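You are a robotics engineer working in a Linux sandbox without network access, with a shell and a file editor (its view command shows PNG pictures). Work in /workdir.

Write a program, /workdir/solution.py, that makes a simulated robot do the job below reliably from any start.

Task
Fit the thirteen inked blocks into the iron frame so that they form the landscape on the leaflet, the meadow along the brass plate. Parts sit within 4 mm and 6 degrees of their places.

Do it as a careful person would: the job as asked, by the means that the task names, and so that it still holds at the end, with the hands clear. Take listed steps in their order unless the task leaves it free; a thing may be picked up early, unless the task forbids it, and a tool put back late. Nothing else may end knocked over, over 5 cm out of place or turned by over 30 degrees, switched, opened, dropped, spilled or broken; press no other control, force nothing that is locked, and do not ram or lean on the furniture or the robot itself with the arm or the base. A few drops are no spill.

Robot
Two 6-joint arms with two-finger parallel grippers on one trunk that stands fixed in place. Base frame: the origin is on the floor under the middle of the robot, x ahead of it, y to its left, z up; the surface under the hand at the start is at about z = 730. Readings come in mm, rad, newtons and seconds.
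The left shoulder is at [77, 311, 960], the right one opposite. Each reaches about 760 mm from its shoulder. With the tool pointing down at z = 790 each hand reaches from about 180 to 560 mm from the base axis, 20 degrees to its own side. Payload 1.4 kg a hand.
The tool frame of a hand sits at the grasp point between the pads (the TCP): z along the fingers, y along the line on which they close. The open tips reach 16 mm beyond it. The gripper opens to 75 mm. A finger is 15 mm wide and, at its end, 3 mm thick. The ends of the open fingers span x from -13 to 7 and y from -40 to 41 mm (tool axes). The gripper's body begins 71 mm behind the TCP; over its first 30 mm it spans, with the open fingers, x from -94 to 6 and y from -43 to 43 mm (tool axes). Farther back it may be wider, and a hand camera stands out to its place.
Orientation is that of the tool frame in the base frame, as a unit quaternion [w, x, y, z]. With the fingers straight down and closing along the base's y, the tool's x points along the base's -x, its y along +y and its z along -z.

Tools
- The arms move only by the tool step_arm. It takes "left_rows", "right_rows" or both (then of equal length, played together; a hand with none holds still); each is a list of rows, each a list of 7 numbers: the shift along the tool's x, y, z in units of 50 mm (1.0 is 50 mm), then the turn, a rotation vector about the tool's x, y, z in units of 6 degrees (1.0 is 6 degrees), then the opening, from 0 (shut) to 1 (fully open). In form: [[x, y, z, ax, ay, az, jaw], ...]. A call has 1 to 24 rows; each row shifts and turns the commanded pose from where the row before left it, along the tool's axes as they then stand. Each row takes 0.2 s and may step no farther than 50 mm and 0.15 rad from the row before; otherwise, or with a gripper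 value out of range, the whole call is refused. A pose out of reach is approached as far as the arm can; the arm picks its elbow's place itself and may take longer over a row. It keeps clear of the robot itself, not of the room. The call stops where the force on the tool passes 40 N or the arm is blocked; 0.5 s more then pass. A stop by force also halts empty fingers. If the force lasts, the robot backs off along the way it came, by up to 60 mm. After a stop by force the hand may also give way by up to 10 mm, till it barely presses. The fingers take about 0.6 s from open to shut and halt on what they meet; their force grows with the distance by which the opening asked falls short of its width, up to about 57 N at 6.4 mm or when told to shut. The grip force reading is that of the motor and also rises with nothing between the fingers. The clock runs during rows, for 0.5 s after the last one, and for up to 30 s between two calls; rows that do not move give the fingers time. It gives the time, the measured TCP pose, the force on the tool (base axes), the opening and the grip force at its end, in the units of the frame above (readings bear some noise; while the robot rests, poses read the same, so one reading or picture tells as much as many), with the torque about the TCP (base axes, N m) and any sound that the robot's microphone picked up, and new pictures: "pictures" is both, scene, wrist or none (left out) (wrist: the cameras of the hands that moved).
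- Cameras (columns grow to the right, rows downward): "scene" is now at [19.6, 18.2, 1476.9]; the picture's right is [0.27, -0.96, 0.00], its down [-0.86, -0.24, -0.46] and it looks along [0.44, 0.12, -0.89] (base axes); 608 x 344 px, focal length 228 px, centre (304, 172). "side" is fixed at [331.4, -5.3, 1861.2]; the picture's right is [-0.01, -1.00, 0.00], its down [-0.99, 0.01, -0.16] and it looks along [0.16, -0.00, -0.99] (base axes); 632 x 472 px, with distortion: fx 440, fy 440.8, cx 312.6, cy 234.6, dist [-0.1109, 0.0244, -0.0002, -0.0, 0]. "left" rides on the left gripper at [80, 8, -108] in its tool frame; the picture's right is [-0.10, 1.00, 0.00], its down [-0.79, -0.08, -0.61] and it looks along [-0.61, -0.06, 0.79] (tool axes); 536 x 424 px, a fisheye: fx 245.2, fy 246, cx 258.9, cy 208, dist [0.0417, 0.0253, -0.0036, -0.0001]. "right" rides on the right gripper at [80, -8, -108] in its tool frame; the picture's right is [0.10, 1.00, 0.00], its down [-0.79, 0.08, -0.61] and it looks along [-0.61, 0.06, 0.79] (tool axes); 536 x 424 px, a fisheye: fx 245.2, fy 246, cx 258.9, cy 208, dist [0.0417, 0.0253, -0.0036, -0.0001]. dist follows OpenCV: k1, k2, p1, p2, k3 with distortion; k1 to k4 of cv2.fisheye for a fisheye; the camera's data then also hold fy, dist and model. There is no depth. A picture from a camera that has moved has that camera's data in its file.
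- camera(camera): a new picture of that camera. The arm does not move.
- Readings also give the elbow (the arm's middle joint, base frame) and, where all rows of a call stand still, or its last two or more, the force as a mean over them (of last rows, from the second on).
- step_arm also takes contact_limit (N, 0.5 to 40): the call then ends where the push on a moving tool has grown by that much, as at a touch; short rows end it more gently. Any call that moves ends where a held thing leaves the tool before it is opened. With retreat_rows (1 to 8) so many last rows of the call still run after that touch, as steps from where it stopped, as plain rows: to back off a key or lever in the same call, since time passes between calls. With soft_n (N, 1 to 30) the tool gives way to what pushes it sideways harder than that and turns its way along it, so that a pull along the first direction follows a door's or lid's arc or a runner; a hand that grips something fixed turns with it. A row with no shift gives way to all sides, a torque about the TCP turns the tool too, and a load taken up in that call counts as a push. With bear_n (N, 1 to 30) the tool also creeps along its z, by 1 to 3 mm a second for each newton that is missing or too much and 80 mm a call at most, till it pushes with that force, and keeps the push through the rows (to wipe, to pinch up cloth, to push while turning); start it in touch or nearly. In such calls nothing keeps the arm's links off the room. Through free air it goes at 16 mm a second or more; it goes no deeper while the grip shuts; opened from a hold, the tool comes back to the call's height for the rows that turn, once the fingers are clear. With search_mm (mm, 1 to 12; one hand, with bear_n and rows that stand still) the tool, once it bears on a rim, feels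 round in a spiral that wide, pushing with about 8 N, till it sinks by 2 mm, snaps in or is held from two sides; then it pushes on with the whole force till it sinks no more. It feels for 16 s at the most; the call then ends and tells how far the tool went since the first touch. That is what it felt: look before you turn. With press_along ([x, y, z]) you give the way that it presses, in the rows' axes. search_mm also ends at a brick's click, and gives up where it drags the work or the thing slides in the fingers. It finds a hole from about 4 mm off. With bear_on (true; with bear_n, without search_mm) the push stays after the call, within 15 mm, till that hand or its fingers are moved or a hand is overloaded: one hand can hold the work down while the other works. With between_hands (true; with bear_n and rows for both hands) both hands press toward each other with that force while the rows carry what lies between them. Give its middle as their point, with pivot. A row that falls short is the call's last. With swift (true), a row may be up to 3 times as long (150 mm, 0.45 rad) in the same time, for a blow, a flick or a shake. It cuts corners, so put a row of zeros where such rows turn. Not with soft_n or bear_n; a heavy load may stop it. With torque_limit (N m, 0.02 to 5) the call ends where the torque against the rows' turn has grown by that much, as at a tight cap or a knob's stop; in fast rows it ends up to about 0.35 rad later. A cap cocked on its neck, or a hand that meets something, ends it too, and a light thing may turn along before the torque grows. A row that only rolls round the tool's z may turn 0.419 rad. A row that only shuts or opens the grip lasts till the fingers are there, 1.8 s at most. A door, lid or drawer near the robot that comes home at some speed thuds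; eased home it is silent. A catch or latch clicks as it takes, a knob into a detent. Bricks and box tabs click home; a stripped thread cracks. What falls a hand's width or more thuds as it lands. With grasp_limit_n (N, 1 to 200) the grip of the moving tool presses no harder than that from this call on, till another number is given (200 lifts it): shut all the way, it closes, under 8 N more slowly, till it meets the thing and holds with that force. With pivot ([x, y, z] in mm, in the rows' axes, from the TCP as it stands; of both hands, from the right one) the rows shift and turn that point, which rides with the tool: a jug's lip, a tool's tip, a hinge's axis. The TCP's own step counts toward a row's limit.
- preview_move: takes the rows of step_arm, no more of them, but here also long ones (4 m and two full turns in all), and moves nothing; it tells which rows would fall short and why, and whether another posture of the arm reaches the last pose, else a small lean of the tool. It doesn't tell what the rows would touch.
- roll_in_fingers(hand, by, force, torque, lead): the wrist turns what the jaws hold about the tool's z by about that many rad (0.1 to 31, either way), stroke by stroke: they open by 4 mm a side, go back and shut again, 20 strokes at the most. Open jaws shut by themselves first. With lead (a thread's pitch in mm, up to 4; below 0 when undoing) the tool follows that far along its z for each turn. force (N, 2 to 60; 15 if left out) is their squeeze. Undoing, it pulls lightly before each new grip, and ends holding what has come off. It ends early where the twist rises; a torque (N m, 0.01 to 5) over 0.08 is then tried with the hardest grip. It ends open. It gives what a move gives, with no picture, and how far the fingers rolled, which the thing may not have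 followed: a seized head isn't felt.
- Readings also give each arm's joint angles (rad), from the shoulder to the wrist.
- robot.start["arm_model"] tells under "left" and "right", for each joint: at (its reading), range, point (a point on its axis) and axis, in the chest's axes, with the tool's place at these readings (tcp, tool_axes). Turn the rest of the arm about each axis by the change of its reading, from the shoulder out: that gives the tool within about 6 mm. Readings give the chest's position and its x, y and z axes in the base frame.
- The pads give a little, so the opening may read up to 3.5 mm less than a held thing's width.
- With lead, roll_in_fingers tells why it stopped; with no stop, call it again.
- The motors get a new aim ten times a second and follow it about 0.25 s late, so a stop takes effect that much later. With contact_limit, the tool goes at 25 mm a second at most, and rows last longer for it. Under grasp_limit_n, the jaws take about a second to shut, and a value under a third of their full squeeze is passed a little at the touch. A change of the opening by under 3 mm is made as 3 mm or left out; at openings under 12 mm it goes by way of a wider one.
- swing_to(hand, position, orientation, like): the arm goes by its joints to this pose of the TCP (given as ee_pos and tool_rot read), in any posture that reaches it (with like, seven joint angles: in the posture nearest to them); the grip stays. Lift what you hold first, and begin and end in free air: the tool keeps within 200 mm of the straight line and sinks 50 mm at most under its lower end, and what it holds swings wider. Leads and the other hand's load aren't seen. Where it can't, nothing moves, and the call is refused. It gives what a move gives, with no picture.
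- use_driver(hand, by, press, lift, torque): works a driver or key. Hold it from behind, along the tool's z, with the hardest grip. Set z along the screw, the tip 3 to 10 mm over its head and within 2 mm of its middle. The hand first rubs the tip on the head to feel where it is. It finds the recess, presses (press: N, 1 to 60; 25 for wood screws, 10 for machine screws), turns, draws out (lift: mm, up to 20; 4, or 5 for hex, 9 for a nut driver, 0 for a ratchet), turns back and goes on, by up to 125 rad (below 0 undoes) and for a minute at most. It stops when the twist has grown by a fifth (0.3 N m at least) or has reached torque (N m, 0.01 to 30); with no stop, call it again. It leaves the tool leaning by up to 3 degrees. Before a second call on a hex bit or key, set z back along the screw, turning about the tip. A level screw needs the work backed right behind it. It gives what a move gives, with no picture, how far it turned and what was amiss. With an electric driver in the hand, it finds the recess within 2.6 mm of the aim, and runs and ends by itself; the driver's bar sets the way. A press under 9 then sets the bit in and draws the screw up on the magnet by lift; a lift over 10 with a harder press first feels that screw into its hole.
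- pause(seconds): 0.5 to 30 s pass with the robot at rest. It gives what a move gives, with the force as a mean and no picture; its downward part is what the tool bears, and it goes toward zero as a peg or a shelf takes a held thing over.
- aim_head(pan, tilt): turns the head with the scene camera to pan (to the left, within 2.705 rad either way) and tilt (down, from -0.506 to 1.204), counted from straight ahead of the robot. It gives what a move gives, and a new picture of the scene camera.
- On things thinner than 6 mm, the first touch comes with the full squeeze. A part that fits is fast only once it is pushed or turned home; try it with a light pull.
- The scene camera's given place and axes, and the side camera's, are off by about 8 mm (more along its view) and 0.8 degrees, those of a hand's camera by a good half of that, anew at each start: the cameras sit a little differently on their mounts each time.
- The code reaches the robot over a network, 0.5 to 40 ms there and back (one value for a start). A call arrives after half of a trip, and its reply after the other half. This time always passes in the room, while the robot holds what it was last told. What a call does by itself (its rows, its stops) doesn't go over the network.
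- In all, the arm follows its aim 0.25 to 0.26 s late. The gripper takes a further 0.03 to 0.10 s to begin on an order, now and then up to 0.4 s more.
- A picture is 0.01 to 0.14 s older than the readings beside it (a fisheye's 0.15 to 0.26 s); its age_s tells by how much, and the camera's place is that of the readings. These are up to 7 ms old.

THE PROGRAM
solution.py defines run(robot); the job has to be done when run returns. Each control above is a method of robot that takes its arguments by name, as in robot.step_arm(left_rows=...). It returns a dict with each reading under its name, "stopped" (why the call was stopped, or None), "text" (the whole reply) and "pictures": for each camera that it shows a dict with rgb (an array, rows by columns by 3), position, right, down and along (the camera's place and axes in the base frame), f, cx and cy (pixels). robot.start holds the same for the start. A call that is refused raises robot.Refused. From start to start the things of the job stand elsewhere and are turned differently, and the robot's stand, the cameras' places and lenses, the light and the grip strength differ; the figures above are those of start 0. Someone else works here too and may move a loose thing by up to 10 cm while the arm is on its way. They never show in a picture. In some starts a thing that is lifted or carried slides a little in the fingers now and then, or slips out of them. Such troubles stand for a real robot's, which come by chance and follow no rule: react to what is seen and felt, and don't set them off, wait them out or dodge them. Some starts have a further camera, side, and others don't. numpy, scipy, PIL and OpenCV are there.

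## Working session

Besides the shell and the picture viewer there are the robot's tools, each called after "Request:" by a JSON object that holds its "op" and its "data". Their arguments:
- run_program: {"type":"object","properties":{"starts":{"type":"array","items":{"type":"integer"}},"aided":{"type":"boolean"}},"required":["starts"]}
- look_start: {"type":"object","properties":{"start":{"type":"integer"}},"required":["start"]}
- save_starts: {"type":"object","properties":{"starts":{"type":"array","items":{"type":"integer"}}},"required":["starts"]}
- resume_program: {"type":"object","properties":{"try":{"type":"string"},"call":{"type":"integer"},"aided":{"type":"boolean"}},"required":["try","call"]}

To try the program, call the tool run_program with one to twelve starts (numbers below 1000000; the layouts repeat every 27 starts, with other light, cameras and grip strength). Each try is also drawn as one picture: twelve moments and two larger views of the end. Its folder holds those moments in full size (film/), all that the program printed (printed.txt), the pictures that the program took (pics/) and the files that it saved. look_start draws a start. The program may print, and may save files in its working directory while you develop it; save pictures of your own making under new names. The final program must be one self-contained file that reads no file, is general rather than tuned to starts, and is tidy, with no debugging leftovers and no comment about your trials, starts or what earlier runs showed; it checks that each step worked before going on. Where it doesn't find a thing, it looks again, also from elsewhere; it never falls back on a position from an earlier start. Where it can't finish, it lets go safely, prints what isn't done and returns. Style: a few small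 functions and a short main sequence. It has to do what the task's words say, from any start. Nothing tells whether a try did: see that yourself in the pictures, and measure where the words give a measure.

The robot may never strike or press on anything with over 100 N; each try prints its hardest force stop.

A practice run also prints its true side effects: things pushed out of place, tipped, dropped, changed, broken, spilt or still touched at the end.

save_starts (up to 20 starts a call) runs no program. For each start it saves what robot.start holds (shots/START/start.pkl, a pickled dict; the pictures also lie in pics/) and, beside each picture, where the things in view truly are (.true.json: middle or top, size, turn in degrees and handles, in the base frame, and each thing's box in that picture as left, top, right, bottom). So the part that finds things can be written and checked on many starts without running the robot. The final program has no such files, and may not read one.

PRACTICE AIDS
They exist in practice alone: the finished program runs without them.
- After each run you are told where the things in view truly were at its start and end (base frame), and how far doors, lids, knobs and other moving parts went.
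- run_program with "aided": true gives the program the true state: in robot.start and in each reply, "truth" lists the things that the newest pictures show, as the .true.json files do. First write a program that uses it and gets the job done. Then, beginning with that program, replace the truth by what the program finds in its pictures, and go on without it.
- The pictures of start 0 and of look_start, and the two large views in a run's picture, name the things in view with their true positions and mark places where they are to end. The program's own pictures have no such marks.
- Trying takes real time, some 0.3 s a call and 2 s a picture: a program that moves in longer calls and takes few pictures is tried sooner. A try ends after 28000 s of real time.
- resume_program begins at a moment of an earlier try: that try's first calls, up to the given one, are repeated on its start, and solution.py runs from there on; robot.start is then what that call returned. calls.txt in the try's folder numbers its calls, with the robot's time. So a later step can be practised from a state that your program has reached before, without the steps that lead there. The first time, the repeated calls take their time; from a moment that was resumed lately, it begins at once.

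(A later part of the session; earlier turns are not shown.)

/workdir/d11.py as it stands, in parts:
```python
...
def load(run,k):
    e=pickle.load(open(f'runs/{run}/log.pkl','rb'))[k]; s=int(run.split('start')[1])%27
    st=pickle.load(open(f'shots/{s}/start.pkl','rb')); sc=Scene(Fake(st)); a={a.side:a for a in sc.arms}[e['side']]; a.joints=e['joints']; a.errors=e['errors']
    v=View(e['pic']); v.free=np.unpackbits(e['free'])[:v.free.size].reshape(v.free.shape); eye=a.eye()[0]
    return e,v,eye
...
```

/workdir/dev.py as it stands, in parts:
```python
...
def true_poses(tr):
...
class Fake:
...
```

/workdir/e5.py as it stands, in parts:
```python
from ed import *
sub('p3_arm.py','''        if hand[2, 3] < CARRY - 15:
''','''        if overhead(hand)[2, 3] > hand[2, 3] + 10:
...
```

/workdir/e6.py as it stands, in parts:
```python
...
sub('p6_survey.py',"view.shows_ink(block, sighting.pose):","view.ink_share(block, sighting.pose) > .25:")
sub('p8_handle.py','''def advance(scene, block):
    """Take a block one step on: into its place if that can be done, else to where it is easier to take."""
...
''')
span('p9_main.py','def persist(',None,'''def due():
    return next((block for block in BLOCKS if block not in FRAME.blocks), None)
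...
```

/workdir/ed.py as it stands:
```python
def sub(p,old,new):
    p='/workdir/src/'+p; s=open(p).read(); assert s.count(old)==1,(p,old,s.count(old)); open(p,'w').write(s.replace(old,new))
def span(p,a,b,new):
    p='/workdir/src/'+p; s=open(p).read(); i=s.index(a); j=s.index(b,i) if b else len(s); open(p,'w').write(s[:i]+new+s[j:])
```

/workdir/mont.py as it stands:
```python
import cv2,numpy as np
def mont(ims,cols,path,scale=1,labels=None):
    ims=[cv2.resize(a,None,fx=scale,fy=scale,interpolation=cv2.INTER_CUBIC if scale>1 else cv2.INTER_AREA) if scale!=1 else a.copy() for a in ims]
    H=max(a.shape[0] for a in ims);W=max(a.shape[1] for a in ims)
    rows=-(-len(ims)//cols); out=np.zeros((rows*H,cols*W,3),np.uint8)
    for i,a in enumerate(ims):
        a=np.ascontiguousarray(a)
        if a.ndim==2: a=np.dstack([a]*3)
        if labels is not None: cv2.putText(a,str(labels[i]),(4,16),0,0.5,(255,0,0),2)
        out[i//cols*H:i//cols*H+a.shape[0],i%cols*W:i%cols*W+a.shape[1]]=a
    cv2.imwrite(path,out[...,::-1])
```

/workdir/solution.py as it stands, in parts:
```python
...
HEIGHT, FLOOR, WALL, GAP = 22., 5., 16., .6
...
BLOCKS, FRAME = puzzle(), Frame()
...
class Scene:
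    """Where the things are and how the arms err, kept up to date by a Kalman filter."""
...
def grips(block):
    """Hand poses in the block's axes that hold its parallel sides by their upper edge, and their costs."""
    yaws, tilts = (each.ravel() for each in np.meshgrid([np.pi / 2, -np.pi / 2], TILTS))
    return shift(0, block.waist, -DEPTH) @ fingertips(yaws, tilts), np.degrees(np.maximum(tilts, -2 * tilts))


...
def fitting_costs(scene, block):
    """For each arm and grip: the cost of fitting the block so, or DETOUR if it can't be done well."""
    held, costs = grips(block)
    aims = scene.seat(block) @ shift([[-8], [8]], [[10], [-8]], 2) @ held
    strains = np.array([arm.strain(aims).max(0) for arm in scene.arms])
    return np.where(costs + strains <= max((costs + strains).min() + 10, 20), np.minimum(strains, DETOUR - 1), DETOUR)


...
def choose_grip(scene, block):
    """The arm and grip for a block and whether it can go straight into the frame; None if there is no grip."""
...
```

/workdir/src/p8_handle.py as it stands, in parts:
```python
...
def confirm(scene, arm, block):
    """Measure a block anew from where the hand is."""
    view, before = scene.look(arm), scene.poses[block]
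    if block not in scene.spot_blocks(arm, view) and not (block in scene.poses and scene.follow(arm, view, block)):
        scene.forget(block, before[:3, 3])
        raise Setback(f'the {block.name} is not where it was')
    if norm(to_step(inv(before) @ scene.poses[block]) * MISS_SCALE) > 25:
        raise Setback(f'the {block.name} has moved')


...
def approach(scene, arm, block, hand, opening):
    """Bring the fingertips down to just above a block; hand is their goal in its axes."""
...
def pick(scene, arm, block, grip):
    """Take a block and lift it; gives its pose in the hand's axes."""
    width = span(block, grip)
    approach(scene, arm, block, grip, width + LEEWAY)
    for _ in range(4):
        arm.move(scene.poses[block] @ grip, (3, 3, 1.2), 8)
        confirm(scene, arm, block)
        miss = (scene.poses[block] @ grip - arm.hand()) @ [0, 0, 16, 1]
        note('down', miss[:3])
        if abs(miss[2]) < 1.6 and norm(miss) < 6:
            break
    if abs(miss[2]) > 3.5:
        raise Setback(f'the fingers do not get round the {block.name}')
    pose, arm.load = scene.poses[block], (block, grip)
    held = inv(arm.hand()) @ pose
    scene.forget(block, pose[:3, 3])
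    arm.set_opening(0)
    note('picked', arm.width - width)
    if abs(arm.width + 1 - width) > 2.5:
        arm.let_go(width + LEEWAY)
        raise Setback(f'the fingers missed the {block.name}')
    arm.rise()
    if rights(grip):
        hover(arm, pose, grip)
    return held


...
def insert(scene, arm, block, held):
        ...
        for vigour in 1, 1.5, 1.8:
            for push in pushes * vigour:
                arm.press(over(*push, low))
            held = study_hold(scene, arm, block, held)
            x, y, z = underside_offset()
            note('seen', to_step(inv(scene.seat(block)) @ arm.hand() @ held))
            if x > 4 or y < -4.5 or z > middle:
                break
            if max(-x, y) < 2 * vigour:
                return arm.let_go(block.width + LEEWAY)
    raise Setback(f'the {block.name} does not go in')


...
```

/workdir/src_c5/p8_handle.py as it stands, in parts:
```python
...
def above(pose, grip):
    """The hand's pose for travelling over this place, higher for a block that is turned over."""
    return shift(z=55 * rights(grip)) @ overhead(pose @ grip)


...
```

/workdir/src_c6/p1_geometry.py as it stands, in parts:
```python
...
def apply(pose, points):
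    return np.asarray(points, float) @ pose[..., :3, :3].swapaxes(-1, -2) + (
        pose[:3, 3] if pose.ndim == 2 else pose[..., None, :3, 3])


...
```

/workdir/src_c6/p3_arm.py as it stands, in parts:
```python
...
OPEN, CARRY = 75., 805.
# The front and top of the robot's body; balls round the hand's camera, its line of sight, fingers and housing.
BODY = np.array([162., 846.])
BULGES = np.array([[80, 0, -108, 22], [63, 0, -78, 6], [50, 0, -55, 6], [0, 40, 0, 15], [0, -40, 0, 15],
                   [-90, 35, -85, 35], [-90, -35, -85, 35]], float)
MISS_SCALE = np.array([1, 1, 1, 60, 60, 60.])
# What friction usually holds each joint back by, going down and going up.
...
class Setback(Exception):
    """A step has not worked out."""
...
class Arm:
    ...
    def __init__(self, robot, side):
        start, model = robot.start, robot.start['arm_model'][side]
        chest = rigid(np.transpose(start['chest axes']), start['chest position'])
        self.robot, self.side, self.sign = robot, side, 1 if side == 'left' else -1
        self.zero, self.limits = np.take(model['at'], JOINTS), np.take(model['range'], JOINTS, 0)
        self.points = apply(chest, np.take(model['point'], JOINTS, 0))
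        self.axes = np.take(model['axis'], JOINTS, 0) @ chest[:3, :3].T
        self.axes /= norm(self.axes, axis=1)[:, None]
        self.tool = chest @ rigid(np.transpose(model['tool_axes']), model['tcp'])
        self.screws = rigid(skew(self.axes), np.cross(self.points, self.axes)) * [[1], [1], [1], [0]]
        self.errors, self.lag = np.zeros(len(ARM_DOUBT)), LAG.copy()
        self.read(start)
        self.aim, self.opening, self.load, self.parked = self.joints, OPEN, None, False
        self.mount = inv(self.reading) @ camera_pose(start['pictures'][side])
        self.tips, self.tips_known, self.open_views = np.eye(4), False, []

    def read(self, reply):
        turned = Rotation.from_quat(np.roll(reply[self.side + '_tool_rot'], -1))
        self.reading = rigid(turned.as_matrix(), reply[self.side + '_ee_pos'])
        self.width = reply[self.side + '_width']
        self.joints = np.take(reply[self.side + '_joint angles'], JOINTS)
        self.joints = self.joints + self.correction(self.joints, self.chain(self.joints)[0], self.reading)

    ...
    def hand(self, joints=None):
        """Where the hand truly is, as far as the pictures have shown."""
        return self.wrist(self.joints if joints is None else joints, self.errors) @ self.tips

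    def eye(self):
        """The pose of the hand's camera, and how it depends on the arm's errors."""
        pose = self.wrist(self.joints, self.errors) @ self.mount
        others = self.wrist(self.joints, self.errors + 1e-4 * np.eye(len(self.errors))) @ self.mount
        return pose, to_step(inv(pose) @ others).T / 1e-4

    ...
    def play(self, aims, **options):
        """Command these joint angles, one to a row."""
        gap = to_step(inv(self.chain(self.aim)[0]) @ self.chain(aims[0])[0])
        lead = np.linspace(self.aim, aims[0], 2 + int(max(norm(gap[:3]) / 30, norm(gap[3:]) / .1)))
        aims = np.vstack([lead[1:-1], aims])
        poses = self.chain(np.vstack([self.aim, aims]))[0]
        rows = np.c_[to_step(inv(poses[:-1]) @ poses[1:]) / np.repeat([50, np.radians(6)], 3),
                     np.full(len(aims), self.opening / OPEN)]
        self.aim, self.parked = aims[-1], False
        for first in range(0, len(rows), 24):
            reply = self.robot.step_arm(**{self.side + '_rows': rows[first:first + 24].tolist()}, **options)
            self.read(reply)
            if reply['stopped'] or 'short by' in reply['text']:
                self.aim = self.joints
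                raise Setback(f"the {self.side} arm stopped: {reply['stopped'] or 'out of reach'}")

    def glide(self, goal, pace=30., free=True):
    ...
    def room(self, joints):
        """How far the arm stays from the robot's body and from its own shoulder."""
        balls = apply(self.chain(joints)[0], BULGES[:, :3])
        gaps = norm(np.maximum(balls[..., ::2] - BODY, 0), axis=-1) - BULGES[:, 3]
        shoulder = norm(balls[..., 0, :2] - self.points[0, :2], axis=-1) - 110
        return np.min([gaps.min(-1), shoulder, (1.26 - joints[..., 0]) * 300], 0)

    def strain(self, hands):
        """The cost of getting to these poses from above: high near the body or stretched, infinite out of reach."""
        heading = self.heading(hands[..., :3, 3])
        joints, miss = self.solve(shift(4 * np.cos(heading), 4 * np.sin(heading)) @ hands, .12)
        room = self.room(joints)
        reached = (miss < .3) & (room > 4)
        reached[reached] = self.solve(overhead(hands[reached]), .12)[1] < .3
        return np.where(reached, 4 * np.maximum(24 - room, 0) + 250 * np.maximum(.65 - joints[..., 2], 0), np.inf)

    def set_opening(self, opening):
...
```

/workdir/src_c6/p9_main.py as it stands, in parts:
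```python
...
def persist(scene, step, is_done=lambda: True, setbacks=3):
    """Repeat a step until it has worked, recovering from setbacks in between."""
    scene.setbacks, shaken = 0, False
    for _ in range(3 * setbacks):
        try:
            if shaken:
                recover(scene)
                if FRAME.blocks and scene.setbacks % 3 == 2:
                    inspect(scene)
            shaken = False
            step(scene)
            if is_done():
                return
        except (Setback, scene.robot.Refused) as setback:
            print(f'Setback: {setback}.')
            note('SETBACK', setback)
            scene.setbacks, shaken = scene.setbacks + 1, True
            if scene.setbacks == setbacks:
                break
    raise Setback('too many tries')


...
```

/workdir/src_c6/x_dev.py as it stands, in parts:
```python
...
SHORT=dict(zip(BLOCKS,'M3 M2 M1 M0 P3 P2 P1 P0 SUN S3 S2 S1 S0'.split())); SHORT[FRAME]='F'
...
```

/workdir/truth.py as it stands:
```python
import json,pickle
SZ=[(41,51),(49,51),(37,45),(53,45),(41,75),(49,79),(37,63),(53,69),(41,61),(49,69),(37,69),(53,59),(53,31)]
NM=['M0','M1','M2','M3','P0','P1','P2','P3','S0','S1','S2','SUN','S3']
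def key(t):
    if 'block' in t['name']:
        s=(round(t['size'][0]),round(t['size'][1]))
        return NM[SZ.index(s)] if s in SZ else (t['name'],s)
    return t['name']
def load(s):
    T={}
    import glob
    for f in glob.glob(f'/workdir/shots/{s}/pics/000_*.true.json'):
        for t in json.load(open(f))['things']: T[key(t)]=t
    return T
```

```bash
cd /workdir && python3 - <<'E'
from ed import *
span('p3_arm.py',"# The front and top of the robot's body","MISS_SCALE",'''# The front and top of the robot's body; balls round the hand's camera, its line of sight, fingers and housing.
BODY = np.array([167., 848.])
BULGES = np.array([[83, 0, -115, 19], [63, 0, -78, 1], [50, 0, -55, 1], [-11, 36, -10, 19], [-11, -36, -10, 19],
                   [-76, 24, -59, 35], [-76, -24, -59, 35], [-3, 48, -68, 13], [-3, -48, -68, 13]], float)
''')
sub('p3_arm.py','''        gaps = norm(np.maximum(balls[..., ::2] - BODY, 0), axis=-1) - BULGES[:, 3]
        shoulder = norm(balls[..., 0, :2] - self.points[0, :2], axis=-1) - 110
        return np.min([gaps.min(-1), shoulder, (1.26 - joints[..., 0]) * 300], 0)
''','''        body = norm(np.maximum(balls[..., ::2] - BODY, 0), axis=-1)
        shoulder = norm(balls[..., :2] - self.points[0, :2], axis=-1) - 70
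        return np.minimum((np.minimum(body, shoulder) - BULGES[:, 3]).min(-1), (1.26 - joints[..., 0]) * 300)
''')
sub('p3_arm.py','''"""The cost of getting to these poses from above: high near the body or stretched, infinite out of reach."""''',
'''"""The cost of getting to these poses from above.

        It is high near the body, stretched out or where a move has failed, and infinite out of reach.
        """''')
sub('p3_arm.py','''        return np.where(reached, 4 * np.maximum(24 - room, 0) + 250 * np.maximum(.65 - joints[..., 2], 0), np.inf)
''','''        costs = 4 * np.maximum(24 - room, 0) + np.interp(joints[..., 2], [.25, .65, 1.05], [116, 16, 0])
        for pose in self.failures:
            turned = norm((hands - pose)[..., :3, :3], axis=(-2, -1))
            costs += 100 * (np.hypot(100 * turned, norm((hands - pose)[..., :2, 3], axis=-1)) < 30)
        return np.where(reached, costs, np.inf)
''')
sub('p3_arm.py','''            if reply['stopped'] or 'short by' in reply['text']:
                self.aim = self.joints
''','''            if reply['stopped'] or 'short by' in reply['text']:
                self.failures += [] if reply['stopped'] else [self.hand(self.aim)]
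                self.aim = self.joints
''')
sub('p3_arm.py',"self.tips, self.tips_known, self.open_views = np.eye(4), False, []","self.tips, self.tips_known, self.open_views, self.failures = np.eye(4), False, [], []")
sub('p8_handle.py','''    width = span(block, grip)
    approach(''','''    width = span(block, grip)
    arm.failures.append(scene.poses[block] @ grip)
    approach(''')
sub('p8_handle.py','''        raise Setback(f'the fingers missed the {block.name}')
''','''        raise Setback(f'the fingers missed the {block.name}')
    arm.failures.pop()
''')
sub('p8_handle.py','''            if max(-x, y) < 2 * vigour:
''','''            on_wall = z > max(WALL - FLOOR - 1, low + 5)
            if max(-x, y) < 2 * vigour and not on_wall:
''')
sub('p9_main.py','''    scene.setbacks, shaken = 0, False
''','''    scene.setbacks, shaken = 0, False
    for arm in scene.arms:
        arm.failures.clear()
''')
E
./build.sh x_dev.py; sed -n '/^# The front/,/^MISS/p' src/p3_arm.py
cat > d25.py <<'E'
from dev import *
import importlib.util,collections
def plans(mod):
    out={}
    for s in range(27):
        st=pickle.load(open(f'shots/{s}/start.pkl','rb')); sc=mod.Scene(Fake(st)); T=json.load(open(f'shots/{s}/pics/000_scene.true.json'))
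        for f in glob.glob(f'shots/{s}/pics/*.true.json'): T+=json.load(open(f))
        W=true_poses(T); M=dict(zip(BLOCKS,mod.BLOCKS)); M[FRAME]=mod.FRAME
        sc.poses={M[k]:v for k,v in W.items()}
        for b in BLOCKS:
            if b in W:
                on=mod.fitting_costs(sc,M[b]); c=mod.choose_grip(sc,M[b]); i,j=np.unravel_index((on+mod.grips(M[b])[1]).argmin(),on.shape)
                out[s,SHORT[b]]=(None if c is None else (c[0].side[0],round(np.degrees(np.arcsin(-c[1][2,0]))),bool(c[2])),round(np.degrees(np.arcsin(-mod.grips(M[b])[0][j][2,0]))),round(on[i,j]),W[b][:2,3].round())
                del sc.poses[M[b]]
    return out
import solution
sp=importlib.util.spec_from_file_location('old','runs/022_start118/solution.py'); old=importlib.util.module_from_spec(sp); sp.loader.exec_module(old)
a,b=plans(old),plans(solution)
for p in a,b: print(len(p),collections.Counter('drag' if v[0] is None else v[0][2] for v in p.values()),sorted(collections.Counter(v[1] for v in p.values()).items()),max(v[2] for v in p.values()))
for k in a:
    if (a[k][0] is None)!=(b[k][0] is None) or (a[k][3][0]<240): print(k,a[k],b[k][:3])
E
time python3 d25.py
```

```text
# The front and top of the robot's body; balls round the hand's camera, its line of sight, fingers and housing.
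BODY = np.array([167., 848.])
BULGES = np.array([[83, 0, -115, 19], [63, 0, -78, 1], [50, 0, -55, 1], [-11, 36, -10, 19], [-11, -36, -10, 19],
                   [-76, 24, -59, 35], [-76, -24, -59, 35], [-3, 48, -68, 13], [-3, -48, -68, 13]], float)
MISS_SCALE = np.array([1, 1, 1, 60, 60, 60.])Traceback (most recent call last):
  File "/workdir/d25.py", line 18, in <module>
    a,b=plans(old),plans(solution)
        ~~~~~^^^^^
  File "/workdir/d25.py", line 7, in plans
    for f in glob.glob(f'shots/{s}/pics/*.true.json'): T+=json.load(open(f))
                                                       ^^^^^^^^^^^^^^^^^^^^^
TypeError: unsupported operand type(s) for +=: 'dict' and 'dict'

real	0m0.836s
user	0m0.582s
sys	0m0.121s
```

```bash
cd /workdir && python3 - <<'E'
import json; d=json.load(open('shots/3/pics/000_scene.true.json')); print(d.keys())
s=open('d25.py').read()
s=s.replace("; T=json.load(open(f'shots/{s}/pics/000_scene.true.json'))","; T=[]").replace("T+=json.load(open(f))","T+=json.load(open(f))['things']")
open('d25.py','w').write(s)
E
time python3 d25.py
```

```text
dict_keys(['time_s', 'things'])
Still running in the background as job /tmp/bash_jobs.1000/562cb7f6902e (pid 8929).
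```

```bash
top -bn1 | head -12; cat /tmp/bash_jobs.1000/562cb7f6902e/stdout
```

```text
top - 23:16:50 up 11:48,  0 users,  load average: 1.00, 0.93, 0.72
Tasks: 83 total, 2 running, 81 sleep, 0 d-sleep, 0 stopped, 0 zombie
%Cpu(s): 50.0 us,  0.0 sy,  0.0 ni, 47.6 id,  2.4 wa,  0.0 hi,  0.0 si,  0.0 st 
MiB Mem :   3984.7 total,   3593.4 free,    408.6 used,    213.4 buff/cache     
MiB Swap:      0.0 total,      0.0 free,      0.0 used.   3576.1 avail Mem 

  PID USER      PR  NI    VIRT    RES    SHR S  %CPU  %MEM     TIME+ COMMAND
 8932 agent     20   0  483496  95916  44832 R  99.2   2.4   9:59.48 python3.13
    1 root      10 -10   66652  14112   9900 S   0.0   0.3   2:51.34 process_a+
    2 root      20   0       0      0      0 S   0.0   0.0   0:00.01 kthreadd
    3 root      20   0       0      0      0 S   0.0   0.0   0:00.00 pool_work+
    4 root       0 -20       0      0      0 I   0.0   0.0   0:00.00 kworker/R+
dict_keys(['time_s', 'things'])
```

Request:
{"op": "run_program", "data": {"starts": [149,176,173,180,184,172,181,135,143,145], "aided": true}}

```text
start 149: the program ran to its end; ended at 860 s after 606 calls; force stops 0; side effects: none; picture: runs/024_start149/film.png
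truly, at the start (base frame, mm): iron frame middle [472.0, 0.0, 746.0], turned -90.0 degrees; meadow block middle [302.0, -222.0, 741.0], turned -123.0 degrees; mountain block middle [422.0, -168.0, 749.0], turned -94.0 degrees; sky block middle [564.0, 162.0, 749.0], turned 19.0 degrees; meadow block middle [540.0, -268.0, 749.0], turned 119.0 degrees; mountain block middle [266.0, 145.0, 741.0], turned -153.0 degrees; sky block middle [639.0, -312.0, 749.0], turned -112.0 degrees; meadow block middle [218.0, -255.0, 741.0], turned 19.0 degrees; mountain block middle [528.0, 344.0, 749.0], turned -95.0 degrees; sky block middle [545.0, -372.0, 749.0], turned 103.0 degrees; meadow block middle [422.0, 344.0, 749.0], turned -178.0 degrees; mountain block middle [528.0, 256.0, 749.0], turned -95.0 degrees; sun block middle [422.0, 256.0, 749.0], turned -85.0 degrees; sky block middle [646.0, -53.0, 749.0], turned -162.0 degrees; gray project board middle [540.0, 0.0, 734.0], turned -90.0 degrees
truly, at the end (base frame, mm): iron frame middle [472.0, -1.0, 746.0], turned -90.0 degrees; meadow block middle [422.0, 68.0, 754.0], turned -90.0 degrees; mountain block middle [474.0, 68.0, 754.0], turned -90.0 degrees; sky block middle [515.0, 68.0, 754.0], turned -90.0 degrees; meadow block middle [422.0, 23.0, 754.0], turned -90.0 degrees; mountain block middle [472.0, 23.0, 754.0], turned -90.0 degrees; sky block middle [510.0, 23.0, 754.0], turned -90.0 degrees; meadow block middle [419.0, -21.0, 754.0], turned -90.0 degrees; mountain block middle [464.0, -21.0, 754.0], turned -90.0 degrees; sky block middle [510.0, -21.0, 754.0], turned -90.0 degrees; meadow block middle [419.0, -66.0, 754.0], turned -90.0 degrees; mountain block middle [460.0, -66.0, 754.0], turned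 -90.0 degrees; sun block middle [491.0, -66.0, 754.0], turned -90.0 degrees; sky block middle [529.0, -66.0, 754.0], turned -90.0 degrees; yellow t-shirt middle [531.0, 497.0, 763.0], its own corners (two of the hem, then the upper outer ends) [[578.0, 480.0, 731.0], [513.0, 485.0, 731.0], [446.0, 480.0, 731.0], [595.0, 535.0, 731.0]], the middle of its top edge [488.0, 494.0, 770.0], 18% lying open
Setback: the mountain block 1 is not where it was.
Setback: the right arm stopped: stopped in row 5 (right hand): the held thing left the tool; the commanded pose is now the measured one.
All thirteen blocks lie in the frame.
real 1030 173

start 176: the program ran to its end; ended at 804 s after 569 calls; force stops 0; side effects: none; picture: runs/024_start176/film.png
truly, at the start (base frame, mm): iron frame middle [472.0, 0.0, 746.0], turned -90.0 degrees; meadow block middle [302.0, -222.0, 741.0], turned -123.0 degrees; mountain block middle [422.0, -168.0, 749.0], turned -94.0 degrees; sky block middle [564.0, 162.0, 749.0], turned 19.0 degrees; meadow block middle [540.0, -268.0, 749.0], turned 119.0 degrees; mountain block middle [266.0, 145.0, 741.0], turned -153.0 degrees; sky block middle [639.0, -312.0, 749.0], turned -112.0 degrees; meadow block middle [218.0, -255.0, 741.0], turned 19.0 degrees; mountain block middle [528.0, 344.0, 749.0], turned -95.0 degrees; sky block middle [545.0, -372.0, 749.0], turned 103.0 degrees; meadow block middle [422.0, 344.0, 749.0], turned -178.0 degrees; mountain block middle [528.0, 256.0, 749.0], turned -95.0 degrees; sun block middle [422.0, 256.0, 749.0], turned -85.0 degrees; sky block middle [646.0, -53.0, 749.0], turned -162.0 degrees; yellow t-shirt middle [531.0, 497.0, 763.0], its own corners (two of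 the hem, then the upper outer ends) [[578.0, 480.0, 731.0], [513.0, 485.0, 731.0], [446.0, 480.0, 731.0], [595.0, 535.0, 731.0]], the middle of its top edge [488.0, 494.0, 770.0], 18% lying open; gray project board middle [540.0, 0.0, 734.0], turned -90.0 degrees
truly, at the end (base frame, mm): iron frame middle [472.0, -1.0, 746.0], turned -90.0 degrees; meadow block middle [422.0, 68.0, 754.0], turned -90.0 degrees; mountain block middle [474.0, 68.0, 754.0], turned -90.0 degrees; sky block middle [514.0, 68.0, 754.0], turned -90.0 degrees; meadow block middle [422.0, 23.0, 754.0], turned -90.0 degrees; mountain block middle [472.0, 23.0, 754.0], turned -90.0 degrees; sky block middle [510.0, 22.0, 754.0], turned -90.0 degrees; meadow block middle [419.0, -21.0, 754.0], turned -90.0 degrees; mountain block middle [464.0, -21.0, 754.0], turned -90.0 degrees; sky block middle [511.0, -21.0, 754.0], turned -90.0 degrees; meadow block middle [419.0, -66.0, 754.0], turned -90.0 degrees; mountain block middle [461.0, -66.0, 754.0], turned -90.0 degrees; sun block middle [491.0, -66.0, 754.0], turned -90.0 degrees; sky block middle [529.0, -66.0, 754.0], turned -90.0 degrees; yellow t-shirt middle [531.0, 497.0, 763.0], its own corners (two of the hem, then the upper outer ends) [[578.0, 480.0, 731.0], [513.0, 485.0, 731.0], [446.0, 480.0, 731.0], [595.0, 535.0, 731.0]], the middle of its top edge [488.0, 494.0, 770.0], 18% lying open
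All thirteen blocks lie in the frame.
real 934 157

start 173: the program ran to its end; ended at 813 s after 579 calls; force stops 0; side effects: none; picture: runs/024_start173/film.png
truly, at the start (base frame, mm): iron frame middle [472.0, 100.0, 746.0], turned -90.0 degrees; meadow block middle [371.0, -284.0, 748.0], turned -33.0 degrees; mountain block middle [422.0, -68.0, 749.0], turned -94.0 degrees; sky block middle [650.0, 182.0, 749.0], turned 33.0 degrees; meadow block middle [648.0, -266.0, 749.0], turned 79.0 degrees; mountain block middle [254.0, 214.0, 741.0], turned 118.0 degrees; sky block middle [546.0, -158.0, 749.0], turned 133.0 degrees; meadow block middle [426.0, -197.0, 749.0], turned 51.0 degrees; mountain block middle [639.0, 377.0, 749.0], turned -74.0 degrees; sky block middle [565.0, -268.0, 749.0], turned -178.0 degrees; meadow block middle [204.0, 359.0, 741.0], turned -62.0 degrees; mountain block middle [528.0, 356.0, 749.0], turned -95.0 degrees; sun block middle [422.0, 356.0, 749.0], turned -85.0 degrees; sky block middle [654.0, 26.0, 749.0], turned -72.0 degrees; gray project board middle [540.0, 100.0, 734.0], turned -90.0 degrees
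truly, at the end (base frame, mm): iron frame middle [472.0, 99.0, 746.0], turned -90.0 degrees; meadow block middle [422.0, 169.0, 754.0], turned -90.0 degrees; mountain block middle [474.0, 169.0, 754.0], turned -90.0 degrees; sky block middle [515.0, 168.0, 754.0], turned -90.0 degrees; meadow block middle [422.0, 123.0, 754.0], turned -90.0 degrees; mountain block middle [472.0, 123.0, 754.0], turned -90.0 degrees; sky block middle [509.0, 122.0, 754.0], turned -90.0 degrees; meadow block middle [419.0, 79.0, 754.0], turned -90.0 degrees; mountain block middle [464.0, 79.0, 754.0], turned -90.0 degrees; sky block middle [511.0, 79.0, 754.0], turned -90.0 degrees; meadow block middle [419.0, 34.0, 754.0], turned -90.0 degrees; mountain block middle [461.0, 34.0, 754.0], turned -90.0 degrees; sun block middle [491.0, 34.0, 754.0], turned -90.0 degrees; sky block middle [529.0, 34.0, 754.0], turned -90.0 degrees; yellow t-shirt middle [531.0, 597.0, 763.0], its own corners (two of the hem, then the upper outer ends) [[578.0, 580.0, 731.0], [513.0, 585.0, 731.0], [446.0, 580.0, 731.0], [595.0, 635.0, 731.0]], the middle of its top edge [488.0, 594.0, 770.0], 18% lying open
Setback: the meadow block 4 has moved.
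All thirteen blocks lie in the frame.
real 966 166

start 180: the program ran to its end; ended at 713 s after 512 calls; force stops 0; side effects: none; picture: runs/024_start180/film.png
truly, at the start (base frame, mm): iron frame middle [425.0, 106.0, 746.0], turned 170.0 degrees; meadow block middle [494.0, -250.0, 749.0], turned -39.0 degrees; mountain block middle [298.0, -62.0, 741.0], turned 77.0 degrees; sky block middle [528.0, 268.0, 749.0], turned -92.0 degrees; meadow block middle [528.0, -156.0, 749.0], turned 6.0 degrees; mountain block middle [232.0, 231.0, 741.0], turned 136.0 degrees; sky block middle [713.0, -204.0, 747.0], turned -167.0 degrees; meadow block middle [422.0, -156.0, 749.0], turned -4.0 degrees; mountain block middle [539.0, 461.0, 749.0], turned -80.0 degrees; sky block middle [602.0, -262.0, 749.0], turned 110.0 degrees; meadow block middle [265.0, 388.0, 741.0], turned 171.0 degrees; mountain block middle [528.0, 356.0, 749.0], turned -95.0 degrees; sun block middle [422.0, 356.0, 749.0], turned -85.0 degrees; sky block middle [649.0, -6.0, 749.0], turned 130.0 degrees; gray project board middle [540.0, 100.0, 734.0], turned -90.0 degrees
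truly, at the end (base frame, mm): iron frame middle [425.0, 106.0, 746.0], turned 170.0 degrees; meadow block middle [502.0, 143.0, 754.0], turned 170.0 degrees; mountain block middle [493.0, 93.0, 754.0], turned 170.0 degrees; sky block middle [486.0, 52.0, 754.0], turned 170.0 degrees; meadow block middle [457.0, 151.0, 754.0], turned 170.0 degrees; mountain block middle [448.0, 103.0, 754.0], turned 170.0 degrees; sky block middle [441.0, 65.0, 754.0], turned 170.0 degrees; meadow block middle [414.0, 162.0, 754.0], turned 170.0 degrees; mountain block middle [406.0, 118.0, 754.0], turned 170.0 degrees; sky block middle [398.0, 72.0, 754.0], turned 170.0 degrees; meadow block middle [369.0, 169.0, 754.0], turned 170.0 degrees; mountain block middle [362.0, 129.0, 754.0], turned 170.0 degrees; sun block middle [357.0, 99.0, 754.0], turned 170.0 degrees; sky block middle [350.0, 62.0, 754.0], turned 170.0 degrees; yellow t-shirt middle [531.0, 597.0, 763.0], its own corners (two of the hem, then the upper outer ends) [[578.0, 580.0, 731.0], [513.0, 585.0, 731.0], [446.0, 580.0, 731.0], [595.0, 635.0, 731.0]], the middle of its top edge [488.0, 594.0, 770.0], 18% lying open
Setback: the sky block 4 has moved.
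Setback: the sky block 4 has moved.
All thirteen blocks lie in the frame.
real 869 141

start 184: the program ran to its end; ended at 862 s after 609 calls; force stops 0; side effects: none; picture: runs/024_start184/film.png
truly, at the start (base frame, mm): iron frame middle [405.0, 51.0, 746.0], turned 169.0 degrees; meadow block middle [202.0, -220.0, 741.0], turned -160.0 degrees; mountain block middle [382.0, -139.0, 749.0], turned -64.0 degrees; sky block middle [651.0, 91.0, 749.0], turned 145.0 degrees; meadow block middle [528.0, -206.0, 749.0], turned 6.0 degrees; mountain block middle [422.0, 218.0, 749.0], turned -92.0 degrees; sky block middle [707.0, -245.0, 749.0], turned 69.0 degrees; meadow block middle [418.0, -293.0, 749.0], turned 26.0 degrees; mountain block middle [542.0, 414.0, 749.0], turned 1.0 degrees; sky block middle [512.0, -309.0, 749.0], turned 137.0 degrees; meadow block middle [415.0, 381.0, 749.0], turned 26.0 degrees; mountain block middle [528.0, 306.0, 749.0], turned -95.0 degrees; sun block middle [217.0, 191.0, 741.0], turned -38.0 degrees; sky block middle [594.0, -10.0, 749.0], turned -79.0 degrees; gray project board middle [540.0, 50.0, 734.0], turned -90.0 degrees
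truly, at the end (base frame, mm): iron frame middle [405.0, 51.0, 746.0], turned 169.0 degrees; meadow block middle [482.0, 86.0, 754.0], turned 168.0 degrees; mountain block middle [472.0, 36.0, 754.0], turned 168.0 degrees; sky block middle [465.0, -3.0, 754.0], turned 168.0 degrees; meadow block middle [438.0, 95.0, 754.0], turned 168.0 degrees; mountain block middle [427.0, 47.0, 754.0], turned 168.0 degrees; sky block middle [420.0, 9.0, 754.0], turned 168.0 degrees; meadow block middle [395.0, 107.0, 754.0], turned 168.0 degrees; mountain block middle [386.0, 63.0, 754.0], turned 169.0 degrees; sky block middle [377.0, 18.0, 754.0], turned 168.0 degrees; meadow block middle [351.0, 116.0, 754.0], turned 168.0 degrees; mountain block middle [343.0, 75.0, 754.0], turned 168.0 degrees; sun block middle [337.0, 46.0, 754.0], turned 168.0 degrees; sky block middle [329.0, 9.0, 754.0], turned 168.0 degrees; yellow t-shirt middle [531.0, 547.0, 763.0], its own corners (two of the hem, then the upper outer ends) [[578.0, 530.0, 731.0], [513.0, 535.0, 731.0], [446.0, 530.0, 731.0], [595.0, 585.0, 731.0]], the middle of its top edge [488.0, 544.0, 770.0], 18% lying open
Setback: the meadow block 3 has moved.
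Setback: the left arm stopped: stopped in row 1 (left hand): the held thing left the tool; the commanded pose is now the measured one.
All thirteen blocks lie in the frame.
real 1047 165

start 172: the program ran to its end; ended at 836 s after 615 calls; force stops 0; side effects: none; picture: runs/024_start172/film.png
truly, at the start (base frame, mm): iron frame middle [472.0, 0.0, 746.0], turned -90.0 degrees; meadow block middle [292.0, -244.0, 741.0], turned -93.0 degrees; mountain block middle [422.0, -168.0, 749.0], turned -94.0 degrees; sky block middle [609.0, 164.0, 749.0], turned 137.0 degrees; meadow block middle [652.0, -360.0, 749.0], turned 95.0 degrees; mountain block middle [422.0, 168.0, 749.0], turned -92.0 degrees; sky block middle [569.0, -256.0, 749.0], turned 96.0 degrees; meadow block middle [317.0, -358.0, 741.0], turned 54.0 degrees; mountain block middle [528.0, 344.0, 749.0], turned -95.0 degrees; sky block middle [531.0, -380.0, 749.0], turned -41.0 degrees; meadow block middle [277.0, 332.0, 741.0], turned -174.0 degrees; mountain block middle [528.0, 256.0, 749.0], turned -95.0 degrees; sun block middle [422.0, 256.0, 749.0], turned -85.0 degrees; sky block middle [605.0, 53.0, 749.0], turned -139.0 degrees; gray project board middle [540.0, 0.0, 734.0], turned -90.0 degrees
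truly, at the end (base frame, mm): iron frame middle [472.0, -1.0, 746.0], turned -90.0 degrees; meadow block middle [422.0, 69.0, 754.0], turned -90.0 degrees; mountain block middle [473.0, 69.0, 754.0], turned -90.0 degrees; sky block middle [515.0, 68.0, 754.0], turned -91.0 degrees; meadow block middle [422.0, 23.0, 754.0], turned -90.0 degrees; mountain block middle [472.0, 23.0, 754.0], turned -90.0 degrees; sky block middle [509.0, 22.0, 754.0], turned -90.0 degrees; meadow block middle [419.0, -21.0, 754.0], turned -90.0 degrees; mountain block middle [464.0, -21.0, 754.0], turned -90.0 degrees; sky block middle [510.0, -21.0, 754.0], turned -90.0 degrees; meadow block middle [419.0, -66.0, 754.0], turned -90.0 degrees; mountain block middle [461.0, -66.0, 754.0], turned -90.0 degrees; sun block middle [491.0, -66.0, 754.0], turned -90.0 degrees; sky block middle [530.0, -66.0, 754.0], turned -90.0 degrees; yellow t-shirt middle [531.0, 497.0, 763.0], its own corners (two of the hem, then the upper outer ends) [[578.0, 480.0, 731.0], [513.0, 485.0, 731.0], [446.0, 480.0, 731.0], [595.0, 535.0, 731.0]], the middle of its top edge [488.0, 494.0, 770.0], 18% lying open
All thirteen blocks lie in the frame.
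real 982 164

start 181: the program ran to its end; ended at 826 s after 611 calls; force stops 0; side effects: none; picture: runs/024_start181/film.png
truly, at the start (base frame, mm): iron frame middle [522.0, 50.0, 746.0], turned -90.0 degrees; meadow block middle [299.0, -207.0, 741.0], turned -99.0 degrees; mountain block middle [472.0, -118.0, 749.0], turned -94.0 degrees; sky block middle [697.0, 268.0, 749.0], turned 86.0 degrees; meadow block middle [645.0, -191.0, 749.0], turned 92.0 degrees; mountain block middle [349.0, 181.0, 741.0], turned -2.0 degrees; sky block middle [724.0, -278.0, 749.0], turned -117.0 degrees; meadow block middle [478.0, -242.0, 749.0], turned -39.0 degrees; mountain block middle [681.0, 357.0, 749.0], turned 80.0 degrees; sky block middle [579.0, -338.0, 747.0], turned -72.0 degrees; meadow block middle [427.0, 404.0, 749.0], turned -136.0 degrees; mountain block middle [578.0, 306.0, 749.0], turned -95.0 degrees; sun block middle [472.0, 306.0, 749.0], turned -85.0 degrees; sky block middle [578.0, -118.0, 749.0], turned 178.0 degrees; gray project board middle [590.0, 50.0, 734.0], turned -90.0 degrees; yellow t-shirt middle [581.0, 547.0, 763.0], its own corners (two of the hem, then the upper outer ends) [[628.0, 530.0, 731.0], [563.0, 535.0, 731.0], [496.0, 530.0, 731.0], [645.0, 585.0, 731.0]], the middle of its top edge [538.0, 544.0, 770.0], 18% lying open
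truly, at the end (base frame, mm): iron frame middle [522.0, 49.0, 746.0], turned -90.0 degrees; meadow block middle [472.0, 119.0, 754.0], turned -90.0 degrees; mountain block middle [523.0, 119.0, 754.0], turned -90.0 degrees; sky block middle [566.0, 118.0, 754.0], turned -90.0 degrees; meadow block middle [472.0, 73.0, 754.0], turned -90.0 degrees; mountain block middle [522.0, 74.0, 754.0], turned -90.0 degrees; sky block middle [559.0, 72.0, 754.0], turned -90.0 degrees; meadow block middle [469.0, 29.0, 754.0], turned -90.0 degrees; mountain block middle [514.0, 29.0, 754.0], turned -90.0 degrees; sky block middle [560.0, 29.0, 754.0], turned -90.0 degrees; meadow block middle [469.0, -16.0, 754.0], turned -90.0 degrees; mountain block middle [511.0, -16.0, 754.0], turned -90.0 degrees; sun block middle [541.0, -16.0, 754.0], turned -90.0 degrees; sky block middle [579.0, -16.0, 754.0], turned -90.0 degrees; yellow t-shirt middle [581.0, 547.0, 763.0], its own corners (two of the hem, then the upper outer ends) [[628.0, 530.0, 731.0], [563.0, 535.0, 731.0], [496.0, 530.0, 731.0], [645.0, 585.0, 731.0]], the middle of its top edge [538.0, 544.0, 770.0], 18% lying open
Setback: the fingers do not get round the sky block 4.
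All thirteen blocks lie in the frame.
real 971 167

start 135: the program ran to its end; ended at 811 s after 581 calls; force stops 0; side effects: none; picture: runs/024_start135/film.png
truly, at the start (base frame, mm): iron frame middle [460.0, 50.0, 746.0], turned -11.0 degrees; meadow block middle [471.0, -322.0, 749.0], turned -137.0 degrees; mountain block middle [472.0, -118.0, 749.0], turned -94.0 degrees; sky block middle [682.0, 136.0, 749.0], turned -34.0 degrees; meadow block middle [615.0, -167.0, 749.0], turned 31.0 degrees; mountain block middle [472.0, 218.0, 749.0], turned -92.0 degrees; sky block middle [697.0, -278.0, 749.0], turned 27.0 degrees; meadow block middle [524.0, -218.0, 749.0], turned 179.0 degrees; mountain block middle [578.0, 394.0, 749.0], turned -95.0 degrees; sky block middle [563.0, -331.0, 749.0], turned 50.0 degrees; meadow block middle [472.0, 394.0, 749.0], turned -178.0 degrees; mountain block middle [653.0, 311.0, 749.0], turned 36.0 degrees; sun block middle [472.0, 306.0, 749.0], turned -85.0 degrees; sky block middle [659.0, -48.0, 749.0], turned -31.0 degrees; yellow t-shirt middle [581.0, 547.0, 763.0], its own corners (two of the hem, then the upper outer ends) [[628.0, 530.0, 731.0], [563.0, 535.0, 731.0], [496.0, 530.0, 731.0], [645.0, 585.0, 731.0]], the middle of its top edge [538.0, 544.0, 770.0], 18% lying open
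truly, at the end (base frame, mm): iron frame middle [460.0, 49.0, 746.0], turned -11.0 degrees; meadow block middle [383.0, 13.0, 754.0], turned -11.0 degrees; mountain block middle [393.0, 64.0, 754.0], turned -11.0 degrees; sky block middle [400.0, 105.0, 754.0], turned -11.0 degrees; meadow block middle [428.0, 5.0, 754.0], turned -11.0 degrees; mountain block middle [437.0, 53.0, 754.0], turned -11.0 degrees; sky block middle [445.0, 91.0, 754.0], turned -11.0 degrees; meadow block middle [471.0, -6.0, 754.0], turned -11.0 degrees; mountain block middle [479.0, 37.0, 754.0], turned -11.0 degrees; sky block middle [487.0, 83.0, 754.0], turned -11.0 degrees; meadow block middle [515.0, -15.0, 754.0], turned -11.0 degrees; mountain block middle [523.0, 26.0, 754.0], turned -11.0 degrees; sun block middle [528.0, 56.0, 754.0], turned -11.0 degrees; sky block middle [535.0, 93.0, 754.0], turned -11.0 degrees; yellow t-shirt middle [581.0, 547.0, 763.0], its own corners (two of the hem, then the upper outer ends) [[628.0, 530.0, 731.0], [563.0, 535.0, 731.0], [496.0, 530.0, 731.0], [645.0, 585.0, 731.0]], the middle of its top edge [538.0, 544.0, 770.0], 18% lying open
All thirteen blocks lie in the frame.
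real 957 156

start 143: the program ran to its end; ended at 826 s after 567 calls; force stops 0; side effects: none; picture: runs/024_start143/film.png
truly, at the start (base frame, mm): iron frame middle [413.0, -87.0, 746.0], turned 3.0 degrees; meadow block middle [440.0, -454.0, 749.0], turned 174.0 degrees; mountain block middle [449.0, -269.0, 749.0], turned -78.0 degrees; sky block middle [627.0, 96.0, 749.0], turned 24.0 degrees; meadow block middle [549.0, -408.0, 749.0], turned 98.0 degrees; mountain block middle [326.0, 73.0, 741.0], turned 140.0 degrees; sky block middle [670.0, -464.0, 749.0], turned 175.0 degrees; meadow block middle [323.0, -395.0, 741.0], turned -80.0 degrees; mountain block middle [528.0, 244.0, 749.0], turned -95.0 degrees; sky block middle [651.0, -345.0, 749.0], turned -33.0 degrees; meadow block middle [312.0, 186.0, 741.0], turned 113.0 degrees; mountain block middle [636.0, 197.0, 749.0], turned -14.0 degrees; sun block middle [422.0, 156.0, 749.0], turned -85.0 degrees; sky block middle [615.0, -120.0, 749.0], turned 1.0 degrees; yellow t-shirt middle [531.0, 397.0, 763.0], its own corners (two of the hem, then the upper outer ends) [[578.0, 380.0, 731.0], [513.0, 385.0, 731.0], [446.0, 380.0, 731.0], [595.0, 435.0, 731.0]], the middle of its top edge [488.0, 394.0, 770.0], 18% lying open; gray project board middle [540.0, -100.0, 734.0], turned -90.0 degrees
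truly, at the end (base frame, mm): iron frame middle [414.0, -88.0, 746.0], turned 3.0 degrees; meadow block middle [347.0, -141.0, 754.0], turned 3.0 degrees; mountain block middle [344.0, -90.0, 754.0], turned 3.0 degrees; sky block middle [342.0, -49.0, 754.0], turned 3.0 degrees; meadow block middle [393.0, -138.0, 754.0], turned 3.0 degrees; mountain block middle [390.0, -89.0, 754.0], turned 4.0 degrees; sky block middle [388.0, -51.0, 754.0], turned 3.0 degrees; meadow block middle [437.0, -139.0, 754.0], turned 3.0 degrees; mountain block middle [434.0, -95.0, 754.0], turned 3.0 degrees; sky block middle [432.0, -48.0, 754.0], turned 3.0 degrees; meadow block middle [482.0, -137.0, 754.0], turned 3.0 degrees; mountain block middle [480.0, -95.0, 754.0], turned 3.0 degrees; sun block middle [478.0, -64.0, 754.0], turned 3.0 degrees; sky block middle [476.0, -26.0, 754.0], turned 3.0 degrees; yellow t-shirt middle [530.0, 397.0, 761.0], its own corners (two of the hem, then the upper outer ends) [[578.0, 380.0, 731.0], [513.0, 385.0, 731.0], [446.0, 380.0, 731.0], [595.0, 435.0, 731.0]], the middle of its top edge [485.0, 394.0, 766.0], 18% lying open
All thirteen blocks lie in the frame.
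real 1037 159

start 145: the program ran to its end; ended at 830 s after 597 calls; force stops 0; side effects: none; picture: runs/024_start145/film.png
truly, at the start (base frame, mm): iron frame middle [472.0, 0.0, 746.0], turned -90.0 degrees; meadow block middle [292.0, -244.0, 741.0], turned -93.0 degrees; mountain block middle [422.0, -168.0, 749.0], turned -94.0 degrees; sky block middle [609.0, 164.0, 749.0], turned 137.0 degrees; meadow block middle [652.0, -360.0, 749.0], turned 95.0 degrees; mountain block middle [422.0, 168.0, 749.0], turned -92.0 degrees; sky block middle [569.0, -256.0, 749.0], turned 96.0 degrees; meadow block middle [317.0, -358.0, 741.0], turned 54.0 degrees; mountain block middle [528.0, 344.0, 749.0], turned -95.0 degrees; sky block middle [531.0, -380.0, 749.0], turned -41.0 degrees; meadow block middle [277.0, 332.0, 741.0], turned -174.0 degrees; mountain block middle [528.0, 256.0, 749.0], turned -95.0 degrees; sun block middle [422.0, 256.0, 749.0], turned -85.0 degrees; sky block middle [605.0, 53.0, 749.0], turned -139.0 degrees; gray project board middle [540.0, 0.0, 734.0], turned -90.0 degrees
truly, at the end (base frame, mm): iron frame middle [472.0, -1.0, 746.0], turned -90.0 degrees; meadow block middle [422.0, 68.0, 754.0], turned -90.0 degrees; mountain block middle [473.0, 68.0, 754.0], turned -90.0 degrees; sky block middle [516.0, 68.0, 754.0], turned -90.0 degrees; meadow block middle [422.0, 23.0, 754.0], turned -90.0 degrees; mountain block middle [472.0, 23.0, 754.0], turned -90.0 degrees; sky block middle [510.0, 22.0, 754.0], turned -90.0 degrees; meadow block middle [419.0, -21.0, 754.0], turned -90.0 degrees; mountain block middle [464.0, -21.0, 754.0], turned -90.0 degrees; sky block middle [510.0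, -21.0, 754.0], turned -90.0 degrees; meadow block middle [419.0, -66.0, 754.0], turned -90.0 degrees; mountain block middle [461.0, -66.0, 754.0], turned -90.0 degrees; sun block middle [491.0, -66.0, 754.0], turned -90.0 degrees; sky block middle [529.0, -66.0, 754.0], turned -90.0 degrees; yellow t-shirt middle [531.0, 497.0, 763.0], its own corners (two of the hem, then the upper outer ends) [[578.0, 480.0, 731.0], [513.0, 485.0, 731.0], [446.0, 480.0, 731.0], [595.0, 535.0, 731.0]], the middle of its top edge [488.0, 494.0, 770.0], 18% lying open
All thirteen blocks lie in the frame.
real 984 168
```

```bash
cat /tmp/bash_jobs.1000/562cb7f6902e/stdout /tmp/bash_jobs.1000/562cb7f6902e/stderr
```

```text
dict_keys(['time_s', 'things'])
351 Counter({False: 166, True: 159, 'drag': 26}) [(-5, 2), (0, 228), (5, 33), (10, 26), (15, 25), (20, 25), (25, 6), (30, 4), (35, 2)] 6
351 Counter({False: 188, True: 135, 'drag': 28}) [(-5, 2), (0, 185), (5, 42), (10, 28), (15, 31), (20, 22), (25, 29), (30, 6), (35, 4), (40, 2)] 22
(1, 'S1') (('r', 50, False), 0, 0, array([ 645., -333.])) (None, 0, 0)
(2, 'S3') (('r', 45, False), 20, 0, array([ 643.,    6.])) (None, 25, 0)
(11, 'M3') (('l', -20, False), 0, 0, array([ 200.,  357.])) (('l', -25, False), 0, 0)
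(14, 'M2') (('r', 0, False), 0, 0, array([ 219., -257.])) (('r', -15, False), 5, 0)
(18, 'P1') (('l', -5, True), 0, 0, array([ 235.,  235.])) (('l', -5, True), 0, 0)
(22, 'M0') (None, 0, 0, array([ 201., -217.])) (None, 0, 0)
(22, 'SUN') (('l', -10, True), 0, 0, array([ 221.,  196.])) (('l', -10, True), 0, 0)

real	11m34.685s
user	11m32.774s
sys	0m0.141s
```

```bash
cd /workdir && python3 - <<'E'
from dev import *
run='runs/024_start143'
L=pickle.load(open(run+'/log.pkl','rb')); G=pickle.load(open(run+'/gl.pkl','rb')); last=None
for k,e in enumerate(L):
    t=[v for n,v in e['truth'].items() if 'shirt' in n]
    if t and t[0]['centre']!=last: last=t[0]['centre']; print(k,e['side'],last)
for g in G:
    if g['side']=='left':
        P=g['reading']; B=apply(P,[[0,0,16],[80,0,-108],[-90,0,-85]])
        if (B[:,1]>330).any() and B[B[:,1]>330,2].min()<830: print(g['pic'],B.round(0).tolist())
E
for s in 149 180 181; do echo == $s; grep -B7 -A8 -E 'SETBACK.*(where it|moved|get round)' runs/024_start$s/notes.txt | cut -c1-130 | head -36; done
```

```text
0 left [531.0, 397.0, 763.0]
150 left [530.0, 397.0, 761.0]
1 [[479.0, 504.0, 829.0], [408.0, 469.0, 954.0], [561.0, 544.0, 929.0]]
150 [[529.0, 250.0, 778.0], [525.0, 390.0, 822.0], [516.0, 245.0, 912.0]]
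150 [[529.0, 250.0, 761.0], [524.0, 390.0, 805.0], [516.0, 245.0, 895.0]]
== 149
after [-0.6  1.1 -0.9  1.4 -0.7  0.5] 0.82 1.68
DONE P1 0 [ 0.3  0.2  0.3  0.   1. ] 41
plan mountain block 1 right False -0.00 [ 415.6 -161.2  759.8]
    track 93 P0 0.27 1.00 [ 0.2  1.  -0.9  0.1  0.   0. ]
    track 93 P0 0.93 0.79 [20.5  7.2 -1.   0.7  0.   0.5]
    track 94 P0 0.27 1.00 [-5.8 -0.6 -0.7 -0.   0.1  0.1]
    track 94 P0 0.34 1.00 [ -6.3 -23.5 -13.5   1.1  -0.4   0.6]
SETBACK the mountain block 1 is not where it was
plan mountain block 1 right False -0.00 [ 430.5 -216.7  760.4]
down [ 2.   1.  -0.4]
picked -1.10
aside [295. -70. 752.] 0.00 0.00
plan mountain block 1 left True 10.00 [295.1 -70.8 757. ]
down [ 1.   0.4 -0.1]
picked -1.40
    track 104 P0 0.79 0.67 [ 0.2  0.2 -0.1  0.2 -0.1  0. ]
== 180
    track 100 F 0.86 0.60 [ 0.4  0.2  1.7  0.  -0.   0. ] TRUE [-0.1  1.5  1.3  1.  -1. ]
seen [-0.1  0.5  1.6  1.6  1.5 -0.3]
    track 101 F 0.86 0.72 [-0.6 -0.9  1.1  0.   0.1  0.1] TRUE [-0.1  1.5  0.3  0.  -1. ]
    track 101 SUN 0.93 1.00 [-0.5  0.   1.9  0.4 -0.4 -0.8]
after [-0.5  0.   1.9  0.4 -0.4 -0.8] 0.93 2.19
DONE SUN 0 [-0.1  1.5  0.3  0.  -1. ] 34
plan sky block 4 right False 45.00 [651.  -13.9 759.3]
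SETBACK the sky block 4 has moved
plan sky block 4 right False 45.00 [ 648.6   48.4  760.3]
SETBACK the sky block 4 has moved
    track 104 F 0.76 0.94 [ 1.3 -1.  -0.1  0.7  0.5 -0.3] TRUE [-287.5  -70.    -4.7    0.   -39. ]
DRAG sky block 4 left True 35.31 [ 648.8   76.4  762. ] [-75.1  27.5   0. ]
plan sky block 4 left True -10.00 [ 577.9   96.3  759. ]
down [ 0.1  0.9 -0.7]
picked -1.20
    track 111 S3 0.93 0.71 [-0.3 -0.8  1.4 -0.4 -0.2  0.3]
    track 111 F 0.77 0.67 [ 1.1  2.1  1.6 -0.3  0.1  0.5] TRUE [-6.5  5.6 39.3  1.   0. ]
    track 112 S3 0.92 0.71 [ 0.   0.  -0.  -0.1 -0.1 -0.1]
== 181
after [ 0.1 -1.5  1.3  1.2  0.3  0.3] 0.96 1.96
DONE SUN 0 [-0.6 -0.2  0.3  0.   0. ] 29
plan sky block 4 right False -0.00 [ 570.3 -106.7  758.2]
down [ 0.1  0.3 -1.7]
down [ 3.3  1.4  7.1]
down [ 2.2  1.4  6.7]
down [-1.2  0.3 -4.4]
SETBACK the fingers do not get round the sky block 4
plan sky block 4 right False 35.00 [ 590.  -125.5  759.2]
down [-3.5  2.3 -5. ]
down [-0.2  3.4  1.3]
picked -1.30
aside [ 463.7 -108.3  759.8] 0.00 35.00
plan sky block 4 right True 35.00 [ 460.9 -106.5  758.8]
down [-0.1  0.4 -0.3]
picked -1.30
```

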